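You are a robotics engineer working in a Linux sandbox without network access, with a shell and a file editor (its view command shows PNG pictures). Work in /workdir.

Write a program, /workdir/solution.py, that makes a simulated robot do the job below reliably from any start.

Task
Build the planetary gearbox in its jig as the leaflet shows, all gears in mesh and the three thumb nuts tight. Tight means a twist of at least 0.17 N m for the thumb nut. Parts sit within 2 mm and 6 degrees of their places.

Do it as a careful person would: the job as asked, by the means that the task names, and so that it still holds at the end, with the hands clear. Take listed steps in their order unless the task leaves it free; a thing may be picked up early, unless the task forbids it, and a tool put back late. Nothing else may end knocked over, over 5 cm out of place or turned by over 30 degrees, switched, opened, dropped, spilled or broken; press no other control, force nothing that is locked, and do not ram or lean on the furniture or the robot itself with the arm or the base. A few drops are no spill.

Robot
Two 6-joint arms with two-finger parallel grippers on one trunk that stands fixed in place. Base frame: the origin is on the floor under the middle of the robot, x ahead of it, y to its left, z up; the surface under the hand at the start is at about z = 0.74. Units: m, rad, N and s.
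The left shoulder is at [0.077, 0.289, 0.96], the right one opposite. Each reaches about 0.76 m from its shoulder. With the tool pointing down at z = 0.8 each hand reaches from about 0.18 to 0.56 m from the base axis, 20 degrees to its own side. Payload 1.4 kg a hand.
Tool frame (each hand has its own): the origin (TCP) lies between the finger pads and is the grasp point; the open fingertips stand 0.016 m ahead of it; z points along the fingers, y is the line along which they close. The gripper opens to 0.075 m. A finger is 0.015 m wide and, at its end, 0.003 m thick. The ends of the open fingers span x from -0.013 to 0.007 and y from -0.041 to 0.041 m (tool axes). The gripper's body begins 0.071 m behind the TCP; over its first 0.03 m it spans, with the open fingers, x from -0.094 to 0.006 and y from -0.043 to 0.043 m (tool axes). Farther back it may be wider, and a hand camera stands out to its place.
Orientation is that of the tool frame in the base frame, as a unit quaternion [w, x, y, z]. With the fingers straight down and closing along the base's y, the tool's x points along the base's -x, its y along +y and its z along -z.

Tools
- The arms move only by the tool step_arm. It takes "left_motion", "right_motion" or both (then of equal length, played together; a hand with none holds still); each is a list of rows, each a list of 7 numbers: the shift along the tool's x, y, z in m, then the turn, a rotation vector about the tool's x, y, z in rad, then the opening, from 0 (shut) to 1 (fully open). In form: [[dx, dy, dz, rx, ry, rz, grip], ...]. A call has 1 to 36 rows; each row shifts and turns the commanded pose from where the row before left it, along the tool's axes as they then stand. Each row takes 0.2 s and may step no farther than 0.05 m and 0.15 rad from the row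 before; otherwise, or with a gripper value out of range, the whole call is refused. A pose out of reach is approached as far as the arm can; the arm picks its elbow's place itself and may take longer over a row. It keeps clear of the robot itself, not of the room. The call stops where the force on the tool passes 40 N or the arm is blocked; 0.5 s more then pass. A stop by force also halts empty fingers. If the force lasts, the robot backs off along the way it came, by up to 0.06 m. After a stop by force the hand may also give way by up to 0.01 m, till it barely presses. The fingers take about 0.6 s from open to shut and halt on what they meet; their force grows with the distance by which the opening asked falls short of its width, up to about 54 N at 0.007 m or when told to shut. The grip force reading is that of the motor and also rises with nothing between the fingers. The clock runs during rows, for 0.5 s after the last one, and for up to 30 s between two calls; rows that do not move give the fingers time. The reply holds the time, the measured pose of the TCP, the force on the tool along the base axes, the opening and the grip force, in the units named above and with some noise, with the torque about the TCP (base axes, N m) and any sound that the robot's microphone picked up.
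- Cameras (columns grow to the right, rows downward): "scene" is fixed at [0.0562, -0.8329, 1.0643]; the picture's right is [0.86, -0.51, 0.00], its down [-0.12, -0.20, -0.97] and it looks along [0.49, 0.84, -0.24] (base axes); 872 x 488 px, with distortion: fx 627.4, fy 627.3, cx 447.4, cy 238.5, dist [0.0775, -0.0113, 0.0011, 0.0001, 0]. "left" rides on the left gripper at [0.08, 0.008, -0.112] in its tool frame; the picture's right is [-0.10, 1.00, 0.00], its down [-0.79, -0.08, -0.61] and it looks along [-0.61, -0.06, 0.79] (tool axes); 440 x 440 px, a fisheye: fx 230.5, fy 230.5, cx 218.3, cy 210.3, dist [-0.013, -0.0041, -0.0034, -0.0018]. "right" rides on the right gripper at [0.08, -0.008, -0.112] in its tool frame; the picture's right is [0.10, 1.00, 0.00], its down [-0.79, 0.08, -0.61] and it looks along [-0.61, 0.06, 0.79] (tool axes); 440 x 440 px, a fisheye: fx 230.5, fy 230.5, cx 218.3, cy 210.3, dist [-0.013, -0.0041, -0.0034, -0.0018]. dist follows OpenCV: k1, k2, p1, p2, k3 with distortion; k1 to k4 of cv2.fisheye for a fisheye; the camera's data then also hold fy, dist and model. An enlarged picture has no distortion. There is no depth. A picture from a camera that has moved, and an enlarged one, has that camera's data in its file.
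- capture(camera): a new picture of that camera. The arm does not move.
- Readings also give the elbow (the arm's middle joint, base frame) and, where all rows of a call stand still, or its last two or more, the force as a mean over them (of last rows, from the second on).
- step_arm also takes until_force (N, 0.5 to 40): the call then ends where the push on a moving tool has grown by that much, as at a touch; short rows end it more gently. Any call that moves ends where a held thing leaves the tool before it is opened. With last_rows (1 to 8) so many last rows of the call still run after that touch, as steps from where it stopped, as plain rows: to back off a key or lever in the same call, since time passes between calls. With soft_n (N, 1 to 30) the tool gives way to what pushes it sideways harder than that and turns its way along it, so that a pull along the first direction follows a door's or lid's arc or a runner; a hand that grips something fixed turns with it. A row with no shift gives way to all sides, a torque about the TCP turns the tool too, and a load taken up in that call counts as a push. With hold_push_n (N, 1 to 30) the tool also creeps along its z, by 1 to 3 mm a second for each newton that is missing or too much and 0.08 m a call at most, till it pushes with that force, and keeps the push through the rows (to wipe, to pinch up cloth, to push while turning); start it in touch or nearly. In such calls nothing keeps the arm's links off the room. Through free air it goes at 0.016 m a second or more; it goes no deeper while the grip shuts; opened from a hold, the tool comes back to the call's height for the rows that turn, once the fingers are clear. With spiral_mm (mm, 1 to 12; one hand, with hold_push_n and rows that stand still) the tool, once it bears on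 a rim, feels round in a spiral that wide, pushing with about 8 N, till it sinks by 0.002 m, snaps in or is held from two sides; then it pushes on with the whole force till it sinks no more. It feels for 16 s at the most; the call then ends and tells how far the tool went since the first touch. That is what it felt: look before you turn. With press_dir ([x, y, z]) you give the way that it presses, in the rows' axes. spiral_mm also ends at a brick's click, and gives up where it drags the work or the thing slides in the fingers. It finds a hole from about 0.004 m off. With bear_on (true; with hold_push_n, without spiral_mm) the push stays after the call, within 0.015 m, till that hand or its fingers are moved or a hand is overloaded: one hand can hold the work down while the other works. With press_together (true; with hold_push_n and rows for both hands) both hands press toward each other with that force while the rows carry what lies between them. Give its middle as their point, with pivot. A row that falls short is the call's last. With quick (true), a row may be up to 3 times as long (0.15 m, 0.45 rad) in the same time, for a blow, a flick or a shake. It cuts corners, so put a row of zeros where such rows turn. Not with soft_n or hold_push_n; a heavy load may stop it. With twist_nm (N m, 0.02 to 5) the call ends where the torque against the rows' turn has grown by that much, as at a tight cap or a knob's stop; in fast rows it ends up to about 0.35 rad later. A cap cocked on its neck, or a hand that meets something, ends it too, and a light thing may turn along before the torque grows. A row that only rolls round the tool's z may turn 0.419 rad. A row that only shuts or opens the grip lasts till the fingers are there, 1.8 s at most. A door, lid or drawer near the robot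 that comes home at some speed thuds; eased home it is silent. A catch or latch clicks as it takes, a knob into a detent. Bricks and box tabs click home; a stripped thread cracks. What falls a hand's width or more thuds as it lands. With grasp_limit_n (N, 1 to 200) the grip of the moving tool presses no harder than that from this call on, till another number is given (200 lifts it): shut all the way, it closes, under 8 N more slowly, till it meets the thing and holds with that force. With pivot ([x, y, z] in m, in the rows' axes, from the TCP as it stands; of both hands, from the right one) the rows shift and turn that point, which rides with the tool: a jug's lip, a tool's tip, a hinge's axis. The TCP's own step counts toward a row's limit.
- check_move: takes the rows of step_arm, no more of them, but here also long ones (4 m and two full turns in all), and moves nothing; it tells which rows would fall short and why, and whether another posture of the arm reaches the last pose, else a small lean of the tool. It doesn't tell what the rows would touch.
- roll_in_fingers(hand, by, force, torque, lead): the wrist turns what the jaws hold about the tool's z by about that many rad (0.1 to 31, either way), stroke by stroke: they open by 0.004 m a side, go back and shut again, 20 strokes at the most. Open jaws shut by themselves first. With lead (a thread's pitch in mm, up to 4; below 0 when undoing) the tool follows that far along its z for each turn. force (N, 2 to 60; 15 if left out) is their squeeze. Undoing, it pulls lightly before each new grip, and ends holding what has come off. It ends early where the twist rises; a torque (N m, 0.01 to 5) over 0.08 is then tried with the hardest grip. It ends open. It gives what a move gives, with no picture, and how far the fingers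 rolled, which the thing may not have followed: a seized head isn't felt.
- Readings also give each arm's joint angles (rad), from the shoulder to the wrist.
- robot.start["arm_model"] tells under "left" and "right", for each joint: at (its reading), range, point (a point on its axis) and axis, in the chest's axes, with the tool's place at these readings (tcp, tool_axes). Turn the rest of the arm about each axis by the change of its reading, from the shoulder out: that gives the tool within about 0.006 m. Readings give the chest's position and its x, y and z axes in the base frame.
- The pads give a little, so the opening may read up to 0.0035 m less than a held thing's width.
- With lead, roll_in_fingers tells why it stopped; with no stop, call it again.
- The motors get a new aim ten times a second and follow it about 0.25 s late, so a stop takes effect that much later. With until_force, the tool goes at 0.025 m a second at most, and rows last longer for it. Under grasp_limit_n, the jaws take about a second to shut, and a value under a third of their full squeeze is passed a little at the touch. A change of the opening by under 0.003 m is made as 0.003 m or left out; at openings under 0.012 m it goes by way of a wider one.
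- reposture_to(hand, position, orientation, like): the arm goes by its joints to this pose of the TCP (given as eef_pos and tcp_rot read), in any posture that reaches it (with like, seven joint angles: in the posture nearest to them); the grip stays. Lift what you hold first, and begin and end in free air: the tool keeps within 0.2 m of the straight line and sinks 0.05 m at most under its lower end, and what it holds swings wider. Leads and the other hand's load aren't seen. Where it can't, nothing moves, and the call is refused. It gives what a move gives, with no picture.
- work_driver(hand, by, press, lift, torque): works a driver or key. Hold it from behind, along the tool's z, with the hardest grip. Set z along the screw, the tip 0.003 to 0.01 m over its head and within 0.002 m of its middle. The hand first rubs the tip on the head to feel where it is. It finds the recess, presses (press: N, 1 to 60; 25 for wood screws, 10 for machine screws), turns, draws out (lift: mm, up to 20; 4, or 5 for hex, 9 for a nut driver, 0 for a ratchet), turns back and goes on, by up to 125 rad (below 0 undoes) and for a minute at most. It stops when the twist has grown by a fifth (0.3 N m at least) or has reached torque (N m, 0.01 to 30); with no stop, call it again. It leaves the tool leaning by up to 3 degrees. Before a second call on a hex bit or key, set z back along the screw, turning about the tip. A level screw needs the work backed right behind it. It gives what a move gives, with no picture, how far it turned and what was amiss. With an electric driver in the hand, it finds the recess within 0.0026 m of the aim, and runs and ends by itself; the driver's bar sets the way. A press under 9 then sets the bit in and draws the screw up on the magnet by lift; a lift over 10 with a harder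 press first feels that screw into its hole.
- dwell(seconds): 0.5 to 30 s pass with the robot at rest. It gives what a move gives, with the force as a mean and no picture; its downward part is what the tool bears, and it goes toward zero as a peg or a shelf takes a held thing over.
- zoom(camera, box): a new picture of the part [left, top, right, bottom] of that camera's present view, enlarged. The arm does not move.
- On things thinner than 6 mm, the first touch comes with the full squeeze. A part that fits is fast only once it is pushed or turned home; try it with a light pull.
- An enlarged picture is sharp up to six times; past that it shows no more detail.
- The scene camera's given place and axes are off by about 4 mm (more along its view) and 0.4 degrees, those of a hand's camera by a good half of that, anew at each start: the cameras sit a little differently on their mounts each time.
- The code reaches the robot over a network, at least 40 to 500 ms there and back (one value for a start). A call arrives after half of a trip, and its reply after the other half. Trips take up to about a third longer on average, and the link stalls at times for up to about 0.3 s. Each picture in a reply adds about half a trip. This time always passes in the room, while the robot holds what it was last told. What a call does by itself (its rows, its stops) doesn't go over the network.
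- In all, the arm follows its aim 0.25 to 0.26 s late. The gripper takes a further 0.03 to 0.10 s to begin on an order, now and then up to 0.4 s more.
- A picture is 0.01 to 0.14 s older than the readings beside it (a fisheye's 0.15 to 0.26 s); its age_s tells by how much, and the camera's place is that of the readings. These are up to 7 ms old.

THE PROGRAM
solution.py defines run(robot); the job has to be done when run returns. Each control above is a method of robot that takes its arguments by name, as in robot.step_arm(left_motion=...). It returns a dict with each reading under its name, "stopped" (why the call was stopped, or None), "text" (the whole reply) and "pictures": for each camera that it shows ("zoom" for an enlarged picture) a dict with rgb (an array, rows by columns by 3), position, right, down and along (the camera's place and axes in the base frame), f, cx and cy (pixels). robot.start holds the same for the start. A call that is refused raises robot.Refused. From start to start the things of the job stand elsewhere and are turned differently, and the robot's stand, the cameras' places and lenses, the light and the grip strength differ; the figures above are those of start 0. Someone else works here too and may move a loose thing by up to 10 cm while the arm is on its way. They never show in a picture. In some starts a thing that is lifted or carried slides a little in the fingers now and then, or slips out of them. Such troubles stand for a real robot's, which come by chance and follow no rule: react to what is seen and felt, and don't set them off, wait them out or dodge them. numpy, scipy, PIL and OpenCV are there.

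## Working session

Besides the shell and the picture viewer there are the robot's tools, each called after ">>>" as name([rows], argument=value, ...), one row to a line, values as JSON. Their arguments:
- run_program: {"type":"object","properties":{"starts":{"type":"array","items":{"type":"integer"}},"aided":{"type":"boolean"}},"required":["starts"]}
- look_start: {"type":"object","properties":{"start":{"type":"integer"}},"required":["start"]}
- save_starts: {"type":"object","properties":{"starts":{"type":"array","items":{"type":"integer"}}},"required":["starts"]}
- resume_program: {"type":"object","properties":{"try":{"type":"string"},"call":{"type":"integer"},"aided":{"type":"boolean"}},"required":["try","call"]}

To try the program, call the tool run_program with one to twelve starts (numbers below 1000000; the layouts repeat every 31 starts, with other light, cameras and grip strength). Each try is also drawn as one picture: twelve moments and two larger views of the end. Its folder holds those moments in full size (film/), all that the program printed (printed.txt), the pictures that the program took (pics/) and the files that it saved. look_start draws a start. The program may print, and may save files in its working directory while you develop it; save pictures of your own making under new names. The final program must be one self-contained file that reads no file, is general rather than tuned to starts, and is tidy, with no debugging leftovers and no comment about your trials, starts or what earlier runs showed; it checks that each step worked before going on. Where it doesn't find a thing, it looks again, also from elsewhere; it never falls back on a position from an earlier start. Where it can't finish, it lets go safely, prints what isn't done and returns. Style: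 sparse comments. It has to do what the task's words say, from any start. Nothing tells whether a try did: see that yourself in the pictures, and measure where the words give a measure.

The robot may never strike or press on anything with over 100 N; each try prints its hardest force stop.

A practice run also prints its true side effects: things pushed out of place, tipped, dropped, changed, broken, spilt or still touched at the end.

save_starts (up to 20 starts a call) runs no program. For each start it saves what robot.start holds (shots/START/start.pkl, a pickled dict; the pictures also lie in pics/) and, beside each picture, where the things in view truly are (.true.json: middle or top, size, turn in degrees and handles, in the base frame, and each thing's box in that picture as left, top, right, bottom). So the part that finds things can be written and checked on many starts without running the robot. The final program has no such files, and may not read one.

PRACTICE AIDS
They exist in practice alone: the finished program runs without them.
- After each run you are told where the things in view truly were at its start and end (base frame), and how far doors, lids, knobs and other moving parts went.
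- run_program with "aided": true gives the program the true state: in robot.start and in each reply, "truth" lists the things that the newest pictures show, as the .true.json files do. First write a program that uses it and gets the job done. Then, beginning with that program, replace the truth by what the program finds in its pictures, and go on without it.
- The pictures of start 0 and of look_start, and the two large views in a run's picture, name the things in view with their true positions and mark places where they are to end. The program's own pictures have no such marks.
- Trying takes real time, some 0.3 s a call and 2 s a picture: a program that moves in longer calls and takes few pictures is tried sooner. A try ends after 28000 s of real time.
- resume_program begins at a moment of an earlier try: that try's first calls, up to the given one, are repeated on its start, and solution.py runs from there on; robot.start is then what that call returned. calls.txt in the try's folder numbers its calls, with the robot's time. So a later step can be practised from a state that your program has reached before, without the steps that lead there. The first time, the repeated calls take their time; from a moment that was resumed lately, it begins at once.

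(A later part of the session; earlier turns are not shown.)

View /workdir/dev/a.png

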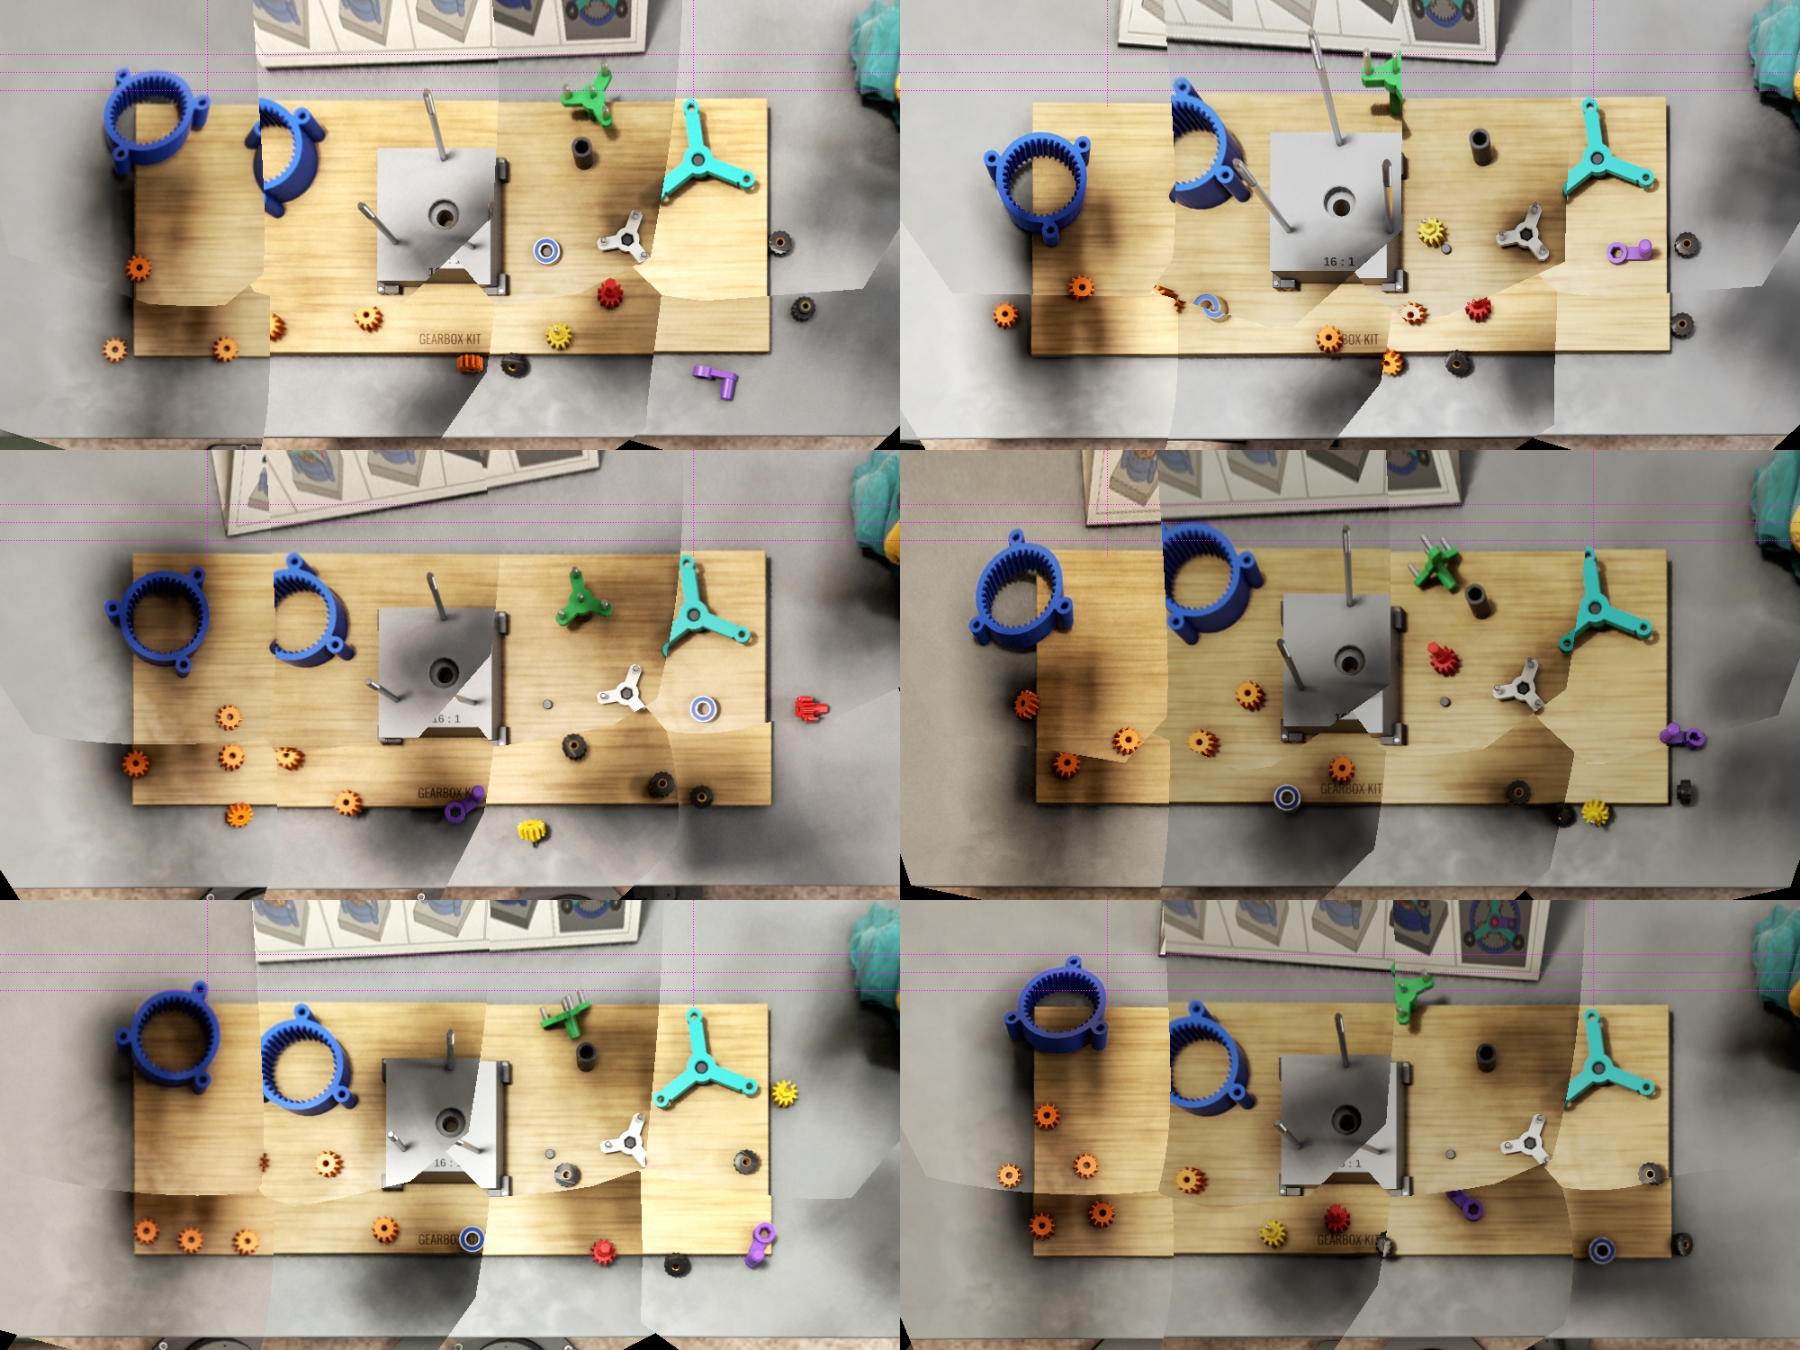

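```bash
cd /workdir && wc -l src/*.py dev/hook.py && cat src/a_geom.py src/b_mesh.py src/c_parts.py
```

```text
  109 src/a_geom.py
   96 src/b_mesh.py
  154 src/c_parts.py
  223 src/d_view.py
  127 src/dd_find.py
  213 src/e_arm.py
  102 src/f_space.py
  160 src/g_bench.py
   99 src/h_scout.py
  172 src/i_handle.py
  272 src/j_build.py
  121 src/k_nuts.py
  131 dev/hook.py
 1979 total
"""Builds the two-stage planetary gearbox in its jig, guided by the hand cameras."""
import itertools

import cv2
import numpy as np
from scipy.spatial.transform import Rotation

MM = 1e-3
DEG = np.pi / 180
EX, EY, EZ = np.eye(3)


class Trouble(Exception):
    """A step did not work out."""


# ---------------------------------------------------------------- rigid motions

def rot(v):
    return Rotation.from_rotvec(np.array(v, float).reshape(-1, 3)).as_matrix().reshape(np.shape(v) + (3,))


def rotvec(R):
    return Rotation.from_matrix(np.array(R).reshape(-1, 3, 3)).as_rotvec().reshape(np.shape(R)[:-1])


def pose(R=np.eye(3), p=(0, 0, 0)):
    T = np.zeros(np.broadcast_shapes(np.shape(R)[:-2], np.shape(p)[:-1]) + (4, 4))
    T[..., :3, :3], T[..., :3, 3], T[..., 3, 3] = R, p, 1
    return T


def inv(T):
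    R = T[..., :3, :3].swapaxes(-1, -2)
    return pose(R, -(R @ T[..., :3, 3:])[..., 0])


def shift(x=0.0, y=0.0, z=0.0):
    return pose(p=(x, y, z))


def about(axis, angle):
    return rot(np.multiply.outer(angle, axis))


def spin(angle):
    return pose(about(EZ, angle))


def raised(T, height):
    return shift(z=height) @ T


def apply(T, points):
    return points @ T[:3, :3].T + T[:3, 3]


def moved(T, step):
    """T shifted by step[:3] and turned about its own origin by step[3:], in the outer axes."""
    return pose(rot(step[..., 3:]) @ T[..., :3, :3], T[..., :3, 3] + step[..., :3])


def between(A, B):
    turn = rotvec(B[..., :3, :3] @ A[..., :3, :3].swapaxes(-1, -2))
    return np.concatenate([B[..., :3, 3] - A[..., :3, 3], turn], -1)


def norm(v):
    return np.linalg.norm(v, axis=-1)


def unit(v):
    return v / np.maximum(norm(v), 1e-12)[..., None]


def wrap(angle, period=2 * np.pi):
    return (angle + period / 2) % period - period / 2


def tilt_of(T):
    return np.arccos(np.clip(T[..., 2, 2], -1, 1))


def yaw_of(T):
    return np.arctan2(T[..., 1, 0] - T[..., 0, 1], T[..., 0, 0] + T[..., 1, 1])


def aligning(a, b):
    """The least rotation that takes direction a to b."""
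    axis = np.cross(a, b)
    angle = np.arctan2(norm(axis), np.dot(a, b))
    if norm(axis) < 1e-9:
        axis = np.cross(a, EX if abs(a[0]) < 0.9 else EY)
    return rot(unit(axis) * angle)


def polar(radius, angle):
    return np.stack([radius * np.cos(angle), radius * np.sin(angle)], -1)


def leeway(shift_mm, tilt_deg, turn_deg, rise_mm=None):
    """How far a pose may be off, per axis."""
    rise_mm = shift_mm if rise_mm is None else rise_mm
    return np.array([shift_mm * MM, shift_mm * MM, rise_mm * MM, tilt_deg * DEG, tilt_deg * DEG, turn_deg * DEG])


def pointing(heading, pitch):
    """A tool that points down, leans by pitch toward the heading, and closes across it."""
    return about(EZ, heading) @ about(EY, -np.asarray(pitch)) @ np.diag([-1.0, 1, -1])


# ---------------------------------------------------------------- meshes (sizes in mm)

def circle(radius, n=24, at=(0, 0), phase=0.0):
    return polar(radius, phase + np.arange(n) * 2 * np.pi / n) + at


def polygon(apothem, sides, n, at=(0, 0), phase=0.0):
    """A regular polygon given by n points, with a flat facing the phase."""
    angle = np.arange(n) * 2 * np.pi / n
    return polar(apothem / np.cos(wrap(angle, 2 * np.pi / sides)), angle + phase) + at


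def mirrored(half, turn=0.0):
    half = np.array(half, float)
    return np.vstack([half * (1, -1), half[::-1]]) @ rot(EZ * turn)[:2, :2].T


def solid(*rings, skin='body'):
    """A closed surface through (outline, z) rings: up the outside, down the inside."""
    return np.array([np.c_[o, np.full(len(o), z)] for o, z in rings]) * MM, skin


def capped(*rings, skin='body'):
    first, last = [(o * 0 + o.mean(0), z) for o, z in (rings[0], rings[-1])]
    return solid(first, *rings, last, skin=skin)


def turned(profile, at=(0, 0), skin='body', n=24):
    return solid(*[(circle(r, n, at), z) for r, z in profile], skin=skin)


def slab(outline, z0, z1, skin='body'):
    return capped((outline, z0), (outline, z1), skin=skin)


def box(x0, x1, y0, y1, z0, z1, skin='body', turn=0.0):
    corners = np.array([(x0, y0), (x1, y0), (x1, y1), (x0, y1)], float)
    return slab(corners @ rot(EZ * turn)[:2, :2].T, z0, z1, skin)


def pin(radius, z0, z1, chamfer, at=(0, 0), skin='steel'):
    return turned([(0, z0), (radius, z0), (radius, z1 - chamfer), (radius - chamfer, z1), (0, z1)], at, skin)


def holed(outer, hole, chamfer, height):
    middle = outer.mean(0)
    mouth = middle + (hole - middle) * (1 + chamfer / np.linalg.norm(hole - middle, axis=1).min())
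    return solid((mouth, 0), (outer, 0), (outer, height), (mouth, height), (hole, height - chamfer), (hole, chamfer))


def ragged(counts):
    """For groups of the given sizes: each member's group and its place in it."""
    group = np.repeat(np.arange(len(counts)), counts)
    return group, np.arange(len(group)) - np.repeat(np.cumsum(counts) - counts, counts)


class Mesh:
    def __init__(self, solids):
        points, quads, edges, sides, skins, rounded = [], [], [], [], [], []
        for rings, skin in solids:
            r, n = rings.shape[:2]
            i = np.arange(r * n).reshape(r, n)
            after, above = np.roll(i, -1, 1), np.roll(i, -1, 0)
            base = sum(map(len, points))
            points.append(rings.reshape(-1, 3))
            quads.append(base + np.stack([i, after, np.roll(after, -1, 0), above], -1).reshape(-1, 4))
            edges += [base + np.stack([i, other], -1).reshape(-1, 2) for other in (after, above)]
            sides += [base + np.stack([i, np.roll(i, 1, axis)], -1).reshape(-1, 2) for axis in (0, 1)]
            skins += [skin] * (r * n)
            rounded += [False] * (r * n) + [n > 10] * (r * n)
        self.points, self.quads, self.skins = np.vstack(points), np.vstack(quads), np.array(skins)
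        corners = self.points[self.quads]
        area = np.cross(corners[:, 2] - corners[:, 0], corners[:, 3] - corners[:, 1]) / 2
        real = np.linalg.norm(area, axis=1) > 1e-11
        self.normals, self.middles = unit(area) * real[:, None], corners.mean(1)
        edges, sides = np.vstack(edges), np.vstack(sides)
        bend = np.einsum('ij,ij->i', self.normals[sides[:, 0]], self.normals[sides[:, 1]])
        length = np.linalg.norm(self.points[edges[:, 0]] - self.points[edges[:, 1]], axis=1)
        keep = (length > 1e-5) & (bend < 0.9999) & real[sides].all(1)
        self.edges, self.sides = edges[keep], sides[keep]
        self.sharp = (bend < np.where(rounded, 0.55, 0.85))[keep]
        self.middle = self.points.mean(0)
        self.radius = np.linalg.norm(self.points - self.middle, axis=1).max()

    def surface(self, spacing):
        """Points all over the surface, one to each cube of that size."""
        a, b, c, d = self.points[self.quads].transpose(1, 0, 2)
        across, along = (np.ceil(np.maximum(np.linalg.norm(p, axis=1), np.linalg.norm(q, axis=1)) / spacing * 1.3).astype(int) + 1
                         for p, q in ((b - a, c - d), (d - a, c - b)))
        k, place = ragged(across * along)
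        u = (place % across[k] / np.maximum(across[k] - 1, 1))[:, None]
        v = (place // across[k] / np.maximum(along[k] - 1, 1))[:, None]
        points = (a[k] * (1 - u) + b[k] * u) * (1 - v) + (d[k] * (1 - u) + c[k] * u) * v
        return points[np.unique(np.round(points / spacing) @ (1, 1e4, 1e8), return_index=True)[1]]


# ---------------------------------------------------------------- the kit

TABLE, BOARD, PLATE = 0.740, 0.754, 0.778
THIRDS = np.arange(3) * 120 * DEG
STUD_CIRCLE, PIN_CIRCLE = 52, 24
STUD_TOP = 54 * MM


def teeth(full, end, count, height, chamfer):
    turns = np.arange(count) * 2 * np.pi / count
    return [capped((mirrored(end, a), 0), (mirrored(full, a), chamfer), (mirrored(full, a), height - chamfer),
                   (mirrored(end, a), height)) for a in turns]


def gear(height):
    full = [(8.8, 1.38), (10.75, 1.6), (11.96, 1.36), (13.6, 0.47)]
    end = [(8.8, 0.8), (10.25, 0.58), (11.26, 0.43), (12.53, 0.24)]
    return teeth(full, end, 12, height, 1.2) + [holed(circle(9.54), polygon(3.11, 12, 24), 0.7, height)]


def hexagon(apothem, z0, z1, chamfer):
    outline = circle(apothem / np.cos(30 * DEG), 6, phase=30 * DEG)
    return capped((outline, z0), (outline, z1 - chamfer), (outline * (1 - chamfer / apothem), z1))


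def carrier_arms():
    return [s for a in THIRDS for s in (slab(mirrored([(8.5, 6), (27.5, 6), (30.5, 3)], a), 0, 4.45),
                                        pin(3, 3, 16.2, 1.15, polar(PIN_CIRCLE, a)))]


def eyes(height):
    return [s for a in THIRDS for s in (
        holed(circle(8, 16, polar(STUD_CIRCLE, a), a), polygon(3.3, 8, 16, polar(STUD_CIRCLE, a), a), 0.85, height),
        box(42, 47, -5.6, 5.6, 0, height, turn=a))]


def ring_solids(height=19.3):
    outer, root = (circle(r, 36, phase=5 * DEG) for r in (44.6, 38.45))
    return (teeth([(34.36, 0.72), (39, 2.07)], [(35.5, 0.2), (39, 1.2)], 36, height, 1.45) + eyes(height)
            + [solid((root, 0), (outer, 0), (outer, height), (root, height))])


def nut_solids():
    knob, core = circle(1, 84) * (11.92 + 0.58 * np.cos(np.arange(84) * np.pi / 3))[:, None], circle(4.3, 84)
    return [solid((core, 4.1), (knob, 4.1), (knob, 14), (core, 14)),
            turned([(4.3, 0), (7.3, 0), (7.3, 5), (4.3, 5)]),
            turned([(3.9, -0.05), (4.4, -0.05), (4.4, 14.05), (3.9, 14.05), (3.2, 13.3), (3.2, 0.7)], skin='brass'),
            turned([(3.15, 0.9), (3.5, 0.9), (3.5, 13.1), (3.15, 13.1)], skin='steel')]


def base_solids():
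    square = circle(1, 48)
    square *= 62 / np.abs(square).max(1, keepdims=True)
    bore = [(circle(r, 48), z) for r, z in ((14.7, 0), (14.15, -0.6), (14.15, -6), (7.8, -6), (7.8, -23.7))]
    blocks = [box(*xy, -23.7, -15.3, turn=k * 90 * DEG) for k in range(4)
              for xy in ((62.3, 70.2, 48.4, 70.2), (48.4, 62.8, 62.3, 70.2))]
    studs = [pin(2.8, 0, STUD_TOP / MM, 1, polar(STUD_CIRCLE, a)) for a in THIRDS]
    return [solid((square, -23.7), (square, 0), *bore)] + blocks + studs


class Grip:
    """Where two pads can hold a part: the middle, the closing line, the width and the heights they touch."""

    def __init__(self, at, angle, width, low, high, cost=0.0):
        self.at, self.angle, self.cost = np.array(at) * MM, angle * DEG, cost
        self.width, self.low, self.high = width * MM, low * MM, high * MM


class Kind:
    """A sort of part. It looks the same order times in a turn, and rights itself from a tilt of steady degrees."""

    def __init__(self, name, colour, solids, order, grips, steady, flips=False):
        self.name, self.colour, self.mesh, self.order, self.grips = name, colour, Mesh(solids), order, grips
        self.steady = steady * DEG
        self.colours = {skin: shade for skin, shade in (('body', colour), ('brass', 'brass')) if skin in self.mesh.skins}
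        self.bottom, self.top = self.mesh.points[:, 2].min(), self.mesh.points[:, 2].max()
        self.turns = spin(2 * np.pi * np.arange(order) / order)
        self.flips, self.over = flips, pose(rot(EX * np.pi), EZ * self.top)
        self.symmetries = np.concatenate([self.turns, self.turns @ self.over]) if flips else self.turns
        self.cloud = self.mesh.surface(1 * MM)
        self.grasps = self.aspects = None

    def upward(self, T):
        return T @ self.over if self.flips and T[2, 2] < 0 else T


def across(at, angle, *sizes, **cost):
    return [Grip(at, angle + half, *sizes, **cost) for half in (0, 180)]


def carrier_grips():
    return (across((9.25, 0), 0, 42.5, 0, 4.45) + across((6, 10.4), -30, 47.6, 4.45, 15, cost=0.5)
            + across((17, 0), 90, 12, 0, 4.45, cost=0.5))


BASE = Mesh(base_solids())
STANDS = Mesh([pin(radius, -24, height - 24, 0.3, at) for at, radius, height in (
    ((-26, -112), 6, 5), ((73, -150), 9.5, 21), ((-10, -197.5), 7, 10), ((73, -278.5), 7, 12))])
BEARING = Kind('bearing', 'blue', [
    turned([(12.5, 0), (13.5, 0), (14, 0.5), (14, 7.5), (13.5, 8), (12.5, 8)], skin='steel', n=36),
    turned([(6.7, 0), (8.4, 0), (8.4, 8), (6.7, 8), (6.05, 7.35), (6.05, 0.65)], skin='steel', n=36),
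    turned([(8.2, 0.2), (12.7, 0.2), (12.7, 7.8), (8.2, 7.8)], n=36)], 24, [Grip((0, 0), 0, 28, 0, 8)], 50, flips=True)
OUTPUT_CARRIER = Kind('output carrier', 'green', carrier_arms() + [
    slab(circle(12, 20), 0, 4.45), pin(2.5, 3, 14.75, 1.1),
    turned([(0, -20), (4.9, -20), (5.9, -19), (5.9, 1), (0, 1)])], 3, carrier_grips(), 5)
MIDDLE_SUN = Kind('middle sun', 'yellow', gear(13) + [hexagon(6, 9, 18, 0.8), pin(2.5, 17, 28, 1)], 6,
                  [Grip((0, 0), a, 26.5, 0, 13) for a in (15, 45)], 42)
PLANET = Kind('planet', 'orange', gear(12), 12, [Grip((0, 0), 15, 26.5, 0, 12)], 48, flips=True)
RING = Kind('ring', 'blue', ring_solids(), 3,
            [g for a in range(20, 101, 10) for g in across(polar(39.5, a * DEG), a, 10.2, 0, 19.3)], 25, flips=True)
MIDDLE_CARRIER = Kind('middle carrier', 'white', carrier_arms() + [holed(circle(12), polygon(6.17, 6, 24), 0.8, 4.45)], 3,
                      carrier_grips(), 30)
INPUT_SUN = Kind('input sun', 'red', gear(13) + [pin(6.05, 9, 21.4, 0.3, skin='body'), hexagon(5, 20, 32, 1)], 6,
                 [Grip((0, 0), a, 26.5, 0, 13) for a in (15, 45)] + [Grip((0, 0), 0, 10, 21.4, 31, cost=1.0)], 38)
SPIDER = Kind('spider', 'teal', eyes(5.5) + [holed(circle(14.6), polygon(6.3, 12, 24), 0.9, 5.5)]
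              + [box(10, 44.5, -7, 7, 0, 5.5, turn=a) for a in THIRDS], 3,
              [g for r in (22, 27, 33) for g in across((r, 0), 90, 14, 0, 5.5, cost=r / 30)], 25, flips=True)
NUT = Kind('thumb nut', 'black', nut_solids(), 14, [Grip((0, 0), 180 / 14, 24.2, 4.1, 14)], 30)
CRANK = Kind('crank', 'purple', [
    holed(circle(10.5, phase=30 * DEG), polygon(5.2, 6, 24, phase=30 * DEG), 0.8, 10),
    slab(mirrored([(8, 6.5), (32.1, 6.5), (36.1, 3.1)]), 0, 6.4), pin(6.27, 5, 29, 1.8, (29, 0), 'body')], 1,
    across((0, 0), 90, 21, 0, 10) + across((16, 0), 90, 13, 0, 6.4, cost=0.5)
    + [g for a in range(0, 180, 20) for g in across((29, 0), a, 12.5, 8, 27, cost=1.5)], 22)
KIT = {BEARING: 1, OUTPUT_CARRIER: 1, MIDDLE_SUN: 1, PLANET: 6, RING: 2, MIDDLE_CARRIER: 1, INPUT_SUN: 1,
       SPIDER: 1, NUT: 3, CRANK: 1}


class Part:
    def __init__(self, kind, T):
        self.kind, self.mesh, self.T = kind, kind.mesh, T

    @property
    def middle(self):
        return apply(self.T, self.mesh.middle)


# ---------------------------------------------------------------- the hand's shape, in tool axes

SPAN = 0.075
FINGER = [(-58, -90, 4.2, 27.8, 20), (-40, -60, 3.2, 20.3, 14), (-27, -45, 2.4, 14.8, 8),
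          (-9.3, -29.6, 1.4, 7.4, 5), (6, -14.5, 0.55, 4.6, 3.5), (16, -3.2, 0, 2.9, 2.9)]


def finger_solids(width):
    """FINGER lists, for each z: the back edge's x, the inner face's y, and the outer y in front and behind."""
    sections = [(np.array([(back, inner), (6.5, inner), (6.5, front), (back, behind)]) + (0, width / MM / 2), z)
                for z, back, inner, front, behind in FINGER]
    return [capped(*sections), capped(*[(o[::-1] * (1, -1), z) for o, z in sections])]


PALM = Mesh([box(-98, 9, -66, 66, -84, -57), pin(40, -215, -80, 1, (-44, 0))])
CAMERA_POD = Mesh([box(66, 102, -24, 24, -136, -96)])
```

```bash
cd /workdir && cat src/d_view.py src/dd_find.py
```

```text
# ---------------------------------------------------------------- pictures and model fitting

NEAR = 0.02


class View:
    """A picture without distortion, and the camera's pose T."""

    def __init__(self, rgb, f, cx, cy, T):
        self.rgb, self.f, self.centre, self.T = rgb, f, np.array([cx, cy], float), T
        self.h, self.w = rgb.shape[:2]
        self.soft = cv2.GaussianBlur(np.sqrt(rgb.astype(np.float32) + 12) * 16, (0, 0), 0.8)
        self.colours = {}

    def pixels(self, X):
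        return X[..., :2] / np.maximum(X[..., 2:], 1e-4) * self.f + self.centre

    def project(self, P):
        return self.pixels(apply(inv(self.T), P))

    def ray(self, uv):
        uv = np.asarray(uv, float)
        return unit(np.concatenate([(uv - self.centre) / self.f, np.ones_like(uv[..., :1])], -1) @ self.T[:3, :3].T)

    def on_level(self, uv, z):
        d = self.ray(uv)
        return self.T[:3, 3] + d * (z - self.T[2, 3]) / d[..., 2:]

    def inside(self, uv, margin=0):
        return ((uv >= margin) & (uv <= np.array([self.w, self.h]) - 1 - margin)).all(-1)

    def turned(self, R, middle, cell, half):
        """This picture as a camera with the axes R would see it, about a point and at a given size of a pixel there."""
        X = (middle - self.T[:3, 3]) @ R
        f, centre = X[2] / cell, half - X[:2] / cell
        rays = np.dstack(np.meshgrid(np.arange(2 * half + 1) - centre[0], np.arange(2 * half + 1) - centre[1], f))
        source = self.pixels(rays @ R.T @ self.T[:3, :3]).astype(np.float32)
        rgb = cv2.GaussianBlur(self.rgb, (0, 0), max(0.4 * self.f / f, 0.3))
        view = View(cv2.remap(rgb, source, None, cv2.INTER_LINEAR, borderMode=cv2.BORDER_REPLICATE), f, *centre, pose(R, self.T[:3, 3]))
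        view.hand = cv2.remap(self.hand, source, None, cv2.INTER_NEAREST)
        return view

    def draw(self, mesh, T):
        """Nearness and face number of a mesh at each pixel, packed into one integer."""
        M = inv(self.T) @ T
        X, normals = apply(M, mesh.points), mesh.normals @ M[:3, :3].T
        offset = np.einsum('ij,ij->i', normals, apply(M, mesh.middles))
        faces = np.flatnonzero((offset < -1e-7) & (X[mesh.quads, 2] > NEAR).all(1))
        uv = self.pixels(X)[mesh.quads[faces]]
        top = np.ceil(uv[..., 1].min(1).clip(0, self.h)).astype(int)
        bottom = np.ceil(uv[..., 1].max(1).clip(0, self.h)).astype(int)
        k, row = ragged(bottom - top)
        y = top[k] + row
        a, b = uv[k], np.roll(uv, -1, 1)[k]
        rise = b[..., 1] - a[..., 1]
        t = (y[:, None] - a[..., 1]) / np.where(rise == 0, 1e-12, rise)
        x = a[..., 0] + t * (b[..., 0] - a[..., 0])
        crossed = (t >= 0) & (t <= 1)
        left = np.ceil(np.where(crossed, x, 1e9).min(1).clip(0, self.w)).astype(int)
        right = np.ceil(np.where(crossed, x, -1e9).max(1).clip(0, self.w)).astype(int)
        face = faces[k]
        plane = normals[face] / offset[face, None]
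        slope = plane[:, 0] / self.f
        first = slope * (left - self.centre[0]) + plane[:, 1] * (y - self.centre[1]) / self.f + plane[:, 2]
        span, step = ragged(np.maximum(right - left, 0))
        nearness = np.minimum(first[span] + slope[span] * step, 1 / X[:, 2].clip(NEAR).min()).clip(0.1)
        packed = np.zeros(self.h * self.w, np.int64)
        np.maximum.at(packed, (y * self.w + left)[span] + step, ((nearness * 1e6).astype(np.int64) << 16) + face[span] + 1)
        return packed.reshape(self.h, self.w)

    def cover(self, bodies):
        packed = np.zeros((self.h, self.w), np.int64)
        for mesh, T in bodies:
            uv = self.pixels(apply(inv(self.T) @ T, mesh.points))
            if (uv.max(0) > 0).all() and (uv.min(0) < (self.w, self.h)).all():
                np.maximum(packed, self.draw(mesh, T), out=packed)
        return packed


def depth_of(packed):
    return 1e6 / np.maximum(packed >> 16, 1).astype(np.float32)


def face_of(packed):
    return (packed & 0xFFFF) - 1


def edge_samples(view, mesh, T, cover, spacing):
    """Points on the visible edges of a mesh (own axes), their normals in the picture, and which are outline."""
    M = inv(view.T) @ T
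    eye = inv(M)[:3, 3]
    front = np.einsum('ij,ij->i', mesh.normals, eye - mesh.middles) > 0
    f = front[mesh.sides]
    use = (f[:, 0] != f[:, 1]) | (mesh.sharp & f[:, 0])
    ends = mesh.points[mesh.edges[use]]
    X = apply(M, ends)
    ahead = (X[..., 2] > NEAR).all(1)
    ends, uv = ends[ahead], view.pixels(X[ahead])
    run = uv[:, 1] - uv[:, 0]
    length = np.linalg.norm(run, axis=1)
    counts = np.diff(np.floor(np.r_[0, np.cumsum(length.clip(0, 900))] / spacing)).astype(int)
    k, place = ragged(counts)
    P = ends[k, 0] + ((place + 0.5) / counts[k])[:, None] * (ends[k, 1] - ends[k, 0])
    normal = unit(run[k][:, ::-1] * (1, -1))
    weight = np.clip(length[k] / 4, 0.5, 1)
    X = apply(M, P)
    uv = view.pixels(X)
    ok = view.inside(uv, 4)
    P, normal, weight, z, uv = P[ok], normal[ok], weight[ok], X[ok, 2], uv[ok]
    own = view.draw(mesh, T)
    side = np.round(uv[:, None] + normal[:, None] * np.array([-1.2, 1.2])[:, None]).astype(int)
    beside = own[side[..., 1], side[..., 0]]
    depth, face = depth_of(beside), face_of(beside)
    slack = 0.3 * MM + 2.5 * z / view.f
    ok = depth.max(1) > z - slack
    ok &= (np.abs(depth - z[:, None]) < 3 * slack[:, None]).any(1) | (depth.min(1) > z)
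    ok &= depth.min(1) > z - 4 * slack
    bend = np.einsum('ij,ij->i', mesh.normals[face[:, 0]], mesh.normals[face[:, 1]])
    outline = (face < 0).any(1)
    ok &= (face >= 0).any(1)
    ok &= outline | (bend < 0.9) | (np.ptp(depth, axis=1) > 2 * slack) | (mesh.skins[face[:, 0]] != mesh.skins[face[:, 1]])
    if cover is not None:
        at = np.round(uv).astype(int)
        ok &= cover[at[:, 1], at[:, 0]] > z - slack
    normal[face[:, 0] < 0] *= -1
    return P[ok], normal[ok], weight[ok], outline[ok]


def edge_strength(view, uv, normal, reach):
    """How strong an edge crosses each normal, at steps of one pixel from -reach to reach."""
    steps = np.arange(-reach - 1, reach + 2, dtype=np.float32)
    line = (uv[:, None] + normal[:, None] * steps[:, None]).astype(np.float32)
    aside = (normal[:, None, ::-1] * (1, -1)).astype(np.float32)
    a, b, c = (cv2.remap(view.soft, line + aside * s, None, cv2.INTER_LINEAR, borderMode=cv2.BORDER_REPLICATE) for s in (-1, 0, 1))
    mean = (a + b + c) / 3
    across = np.linalg.norm(mean[:, 2:] - mean[:, :-2], axis=2)
    return np.maximum(across - 0.7 * np.linalg.norm(c - a, axis=2)[:, 1:-1], 0)


def edge_hits(strength, count=3):
    """The offsets and weights of the best few peaks along each normal."""
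    reach = strength.shape[1] // 2
    a, b, c = strength[:, :-2], strength[:, 1:-1], strength[:, 2:]
    steps = np.arange(-reach + 1, reach)
    merit = np.where((b >= a) & (b > c), b * b / (b * b + 14.0 ** 2), 0)
    best = np.argsort(-merit * (1 - 0.4 * (steps / reach) ** 2), axis=1)[:, :count]
    offset = steps + 0.5 * (a - c) / np.minimum(a - 2 * b + c, -1e-6)
    return np.take_along_axis(offset, best, 1), np.take_along_axis(merit, best, 1)


class Fit:
    def __init__(self, T, score, count, info):
        self.T, self.score, self.count, self.info = T, score, count, info


def fit(views, mesh, T, sigma, reaches=(10, 6, 3), covers=None, spacing=4.0, prior=None):
    """Refines the pose of a mesh by its edges. sigma is how far it may go, per axis (m, rad)."""
    prior = T if prior is None else prior
    stiff = np.diag(1 / np.square(sigma))
    covers = covers or [None] * len(views)
    score, count, info = 0.0, 0, stiff
    for reach in reaches:
        found = []
        for view, cover in zip(views, covers):
            P, normal, weight, _ = edge_samples(view, mesh, T, cover, spacing * (1.5 if reach > 4 else 1))
            if len(P) > 5:
                uv = view.project(apply(T, P))
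                offsets, merit = edge_hits(edge_strength(view, uv, normal, reach + 1))
                found.append((view, P, normal, weight, np.einsum('ij,ij->i', uv, normal)[:, None] + offsets, merit))
        if not found:
            return Fit(T, 0.0, 0, stiff * 0)
        for width in np.geomspace(reach * 0.6, max(reach * 0.2, 0.6), 5):
            info, pull, total, count = np.zeros((6, 6)), np.zeros(6), 0.0, 0.0
            for view, P, normal, weight, targets, merit in found:
                arm = P @ T[:3, :3].T
                X = apply(inv(view.T), arm + T[:3, 3])
                misses = targets - np.einsum('ij,ij->i', view.pixels(X), normal)[:, None]
                likely = merit * np.exp(-0.5 * (misses / width) ** 2)
                share = likely / (likely.sum(1, keepdims=True) + 0.15) * weight[:, None]
                grad = np.c_[normal, -np.einsum('ij,ij->i', normal, X[:, :2]) / X[:, 2]] * (view.f / X[:, 2:])
                grad = grad @ view.T[:3, :3].T
                J = np.c_[grad, np.cross(arm, grad)]
                info += (J.T * share.sum(1)) @ J
                pull += J.T @ (share * misses).sum(1)
                total += ((merit * np.exp(-0.5 * (misses / 0.9) ** 2)).max(1) * weight).sum()
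                count += weight.sum()
            scale = 1 / (2 + 2 * width) ** 2
            info *= scale
            T = moved(T, np.linalg.solve(info + stiff, pull * scale + stiff @ between(T, prior)))
            score = total / count
    return Fit(T, score, count, info)


def edge_maps(view, blur):
    """Edge strength by direction, in eight bins, spread by blur pixels."""
    gx, gy = (cv2.Sobel(view.soft, cv2.CV_32F, *d, ksize=3) / 4 for d in ((1, 0), (0, 1)))
    xx, xy, yy = (gx * gx).sum(2), (gx * gy).sum(2), (gy * gy).sum(2)
    maps = []
    for angle in np.arange(8) * np.pi / 8:
        c, s = float(np.cos(angle)), float(np.sin(angle))
        power = np.maximum(c * c * xx + 2 * c * s * xy + s * s * yy - 3 * (s * s * xx - 2 * c * s * xy + c * c * yy), 0)
        maps.append(cv2.GaussianBlur(power / (power + 20.0 ** 2), (0, 0), blur))
    return np.array(maps)


def slides(view, mesh, T, maps, reach, step, cover=None, count=3):
    """The best shifts of a mesh across the picture, as (merit, pose)."""
    P, normal, weight, _ = edge_samples(view, mesh, T, cover, 6.0)
    if len(P) < 10:
        return []
    uv = np.round(view.project(apply(T, P))).astype(int)
    bins = np.round(np.arctan2(normal[:, 1], normal[:, 0]) / np.pi * 8).astype(int) % 8
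    steps = np.arange(-(reach // step), reach // step + 1) * step
    padded = np.pad(maps, ((0, 0), (reach, reach), (reach, reach)))
    merit = np.zeros((len(steps), len(steps)), np.float32)
    for (u, v), b in zip(uv + reach + steps[0], bins):
        merit += padded[b, v:v + len(steps) * step:step, u:u + len(steps) * step:step]
    peaks = np.argwhere(merit >= cv2.dilate(merit, np.ones((5, 5))))
    peaks = peaks[np.argsort(-merit[tuple(peaks.T)])[:count]]
    depth = apply(inv(view.T) @ T, P)[:, 2].mean()
    return [(merit[i, j] / len(P), shift(*view.T[:3, :2] @ steps[[j, i]] * depth / view.f) @ T) for i, j in peaks]



# ---------------------------------------------------------------- finding a part of a known kind in any pose

PATCH = 18      # a part's radius in a search patch, in cells


def ramp(x, none, full):
    return np.clip((x - none) / (full - none), 0, 1)


def colour_map(view, colour, distance):
    """How much each pixel looks like a colour, from 0 to 1."""
    if colour not in view.colours:
        rgb = cv2.GaussianBlur(view.rgb.astype(np.float32), (0, 0), 1)
        red, green, blue = np.moveaxis(np.log(rgb + 15) - 0.43 * np.log(270 - rgb), -1, 0)
        a, b = red - green, green - blue
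        wide = np.ones((int(0.018 * view.f / distance) * 2 + 1,) * 2)
        view.colours[colour] = {
            'red': lambda: ramp(a, 0.6, 0.9) * ramp(b - 0.12 * a, 0.25, 0.05),
            'orange': lambda: ramp(a, 0.58, 0.85) * ramp(b - 0.12 * a, 0.05, 0.25) * ramp(b - 2 * a, 0.3, 0),
            'yellow': lambda: ramp(b - 0.6 * a, 0.55, 0.85) * ramp(a, -0.2, 0) * ramp(a, 0.9, 0.7),
            'green': lambda: ramp(a, -0.15, -0.4) * ramp(b, 0.35, 0.55),
            'teal': lambda: ramp(a, -0.2, -0.5) * ramp(b, 0.55, 0.35) * ramp(b, -0.3, -0.1),
            'blue': lambda: ramp(b, -0.08, -0.3) * ramp(a + 0.2 * b, 0.2, 0.05) * ramp(a - b, -0.2, 0),
            'purple': lambda: ramp(b, -0.08, -0.3) * ramp(a + 0.2 * b, 0.05, 0.2),
            'white': lambda: ramp(cv2.morphologyEx(blue, cv2.MORPH_TOPHAT, wide), 0.3, 0.6) * ramp(np.hypot(a, b), 0.55, 0.35),
            'brass': lambda: ramp(b, 0.35, 0.8),
            'black': lambda: (ramp(cv2.morphologyEx(red, cv2.MORPH_BLACKHAT, wide), 0.3, 0.8) * ramp(red, 3.1, 2.5)
                              * ramp(np.hypot(a - 0.15, b - 0.25), 0.6, 0.4)),
        }[colour]().astype(np.float32)
    return view.colours[colour]


def patches(view, kind, T, rim):
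    """For each colour of a part: the pixels that show it, and those just around that should not."""
    face = face_of(view.draw(kind.mesh, T))
    for skin in kind.colours:
        own = (face >= 0) & (kind.mesh.skins == skin)[face]
        source, other = (face >= 0, face < 0) if skin == 'body' else (own, (face >= 0) & (kind.mesh.skins == 'body')[face])
        yield own, other & (cv2.dilate(source.astype(np.uint8), np.ones((2 * rim + 1,) * 2)) > 0)


def aspects(kind):
    """A part as seen from all sides: its rotation in the camera's axes, its edges, its inside and its surround."""
    if kind.aspects is None:
        kind.aspects, sector = [], 2 * np.pi / kind.order
        stage = View(np.zeros((180, 180, 3), np.uint8), 70 * 0.25 / kind.mesh.radius, 90, 90, shift(z=-0.25))

        def some(rows, count):
            return rows[np.linspace(0, len(rows) - 1, min(len(rows), count)).astype(int)]

        for slant in np.arange(0, 91 if kind.flips else 181, 10) * DEG:
            count = int(np.ceil(sector * np.sin(slant) / np.clip(sector / 3, 10 * DEG, 14 * DEG) - 1e-6)) or 1
            for azimuth in np.arange(count) * sector / count:
                R = about(EX, np.pi - slant) @ about(EZ, azimuth)
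                T = pose(R, -R @ kind.mesh.middle)
                P, normal, _, outline = edge_samples(stage, kind.mesh, T, None, 4.0)
                use = np.r_[some(np.flatnonzero(outline), 90), some(np.flatnonzero(~outline), 70 if kind.mesh.radius < 0.03 else 25)]
                spots = [[(some(np.argwhere(mask[::2, ::2].T) * 2, 60) - 90) * PATCH / 70 for mask in masks]
                         for masks in patches(stage, kind, T, 8)]
                rim = (stage.project(apply(T, P[use])) - 90) * PATCH / 70
                kind.aspects.append((R, np.arctan2(*normal[use].T[::-1]), rim, spots))
    return kind.aspects


def alike(kind, A, B, apart, angle):
    if norm(apply(A, kind.mesh.middle) - apply(B, kind.mesh.middle)) > apart:
        return False
    return (np.einsum('ij,kij->k', A[:3, :3], (B @ kind.symmetries)[:, :3, :3]) > 1 + 2 * np.cos(angle)).any()


def guesses(view, kind, middle, reach, counts=(3, 7)):
    """Likely poses of a part that lies about at middle: some upright ones and some of any tilt."""
    cell = kind.mesh.radius / PATCH
    n = int(reach / cell) + 1
    half = int(PATCH * 1.35) + n
    patch = view.turned(aligning(EZ, unit(middle - view.T[:3, 3])), middle, cell / 3, 3 * half)
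    camera, edges = patch.T, edge_maps(patch, 1.8)
    colours = [cv2.GaussianBlur(colour_map(patch, c, norm(middle - camera[:3, 3])), (0, 0), 1.5) for c in kind.colours.values()]
    layers = np.concatenate([edges - 0.7 * edges.mean(0), colours])[:, ::3, ::3].copy()
    windows = np.lib.stride_tricks.sliding_window_view(layers, (2 * n + 1,) * 2, (1, 2))
    rolls = np.arange(0, 360, 7.5) * DEG
    turns = about(EZ, rolls)

    def gather(layer, spots):
        at = np.round(spots @ turns[:, :2, :2].swapaxes(1, 2)).astype(int) + half - n
        return windows[layer, at[..., 1], at[..., 0]].sum(1).reshape(len(at), -1) / max(len(spots), 1)

    found = []
    for R, angles, rim, spots in aspects(kind):
        merit = gather(np.round((angles + rolls[:, None]) / np.pi * 8).astype(int) % 8, rim)
        for layer, (inside, around) in enumerate(spots, 8):
            weight = (0.5 if kind.mesh.radius > 0.03 else 0.15) * min(len(inside) / 20, 1)
            merit += weight * (gather(layer, inside) - gather(layer, around))
        best = merit.argmax(1)
        found += zip(merit.max(1), camera[:3, :3] @ turns @ R, best % (2 * n + 1) - n, best // (2 * n + 1) - n)
    found.sort(key=lambda f: -f[0])
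    upright = [f for f in found if (abs(f[1][2, 2]) if kind.flips else f[1][2, 2]) > np.cos(11 * DEG)]
    chosen = []
    for group, total in zip((upright, found), np.cumsum(counts)):
        for _, R, du, dv in group[:300]:
            T = pose(R, middle + camera[:3, :2] @ (du, dv) * cell - R @ kind.mesh.middle)
            if len(chosen) < total and not any(alike(kind, T, other, 3 * cell, 14 * DEG) for other in chosen):
                chosen.append(T)
    return chosen


def match(view, kind, starts, cover):
    """Fits a part from each start and rates the outcome by edges and colour; the best comes first."""
    def rated(T):
        found = fit([view], kind.mesh, T, leeway(5, 12, 12), (16, 11, 7, 5, 3), [cover])
        found.T = kind.upward(found.T)
        distance = norm(apply(found.T, kind.mesh.middle) - view.T[:3, 3])
        found.colour = 0.0
        for colour, masks in zip(kind.colours.values(), patches(view, kind, found.T, int(0.002 * view.f / distance) + 1)):
            inside, around = (colour_map(view, colour, distance)[mask & (cover > distance)] for mask in masks)
            found.colour = max(found.colour, inside.sum() / (len(inside) + 30) - around.sum() / (len(around) + 30))
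        level = min(tilt_of(found.T), np.pi - tilt_of(found.T) if kind is NUT else np.pi) < 5 * DEG
        found.merit = (found.score + 0.25 * found.colour + 0.06 * level) * min(1, found.count / 60)
        return found

    fits = sorted(map(rated, starts), key=lambda f: -f.merit)
    fits += [rated(f.T) for f in fits[:3]]
    if kind in (MIDDLE_SUN, INPUT_SUN):
        fits.append(rated(max(fits, key=lambda f: f.merit).T @ spin(30 * DEG)))
    return sorted(fits, key=lambda f: -f.merit)
```

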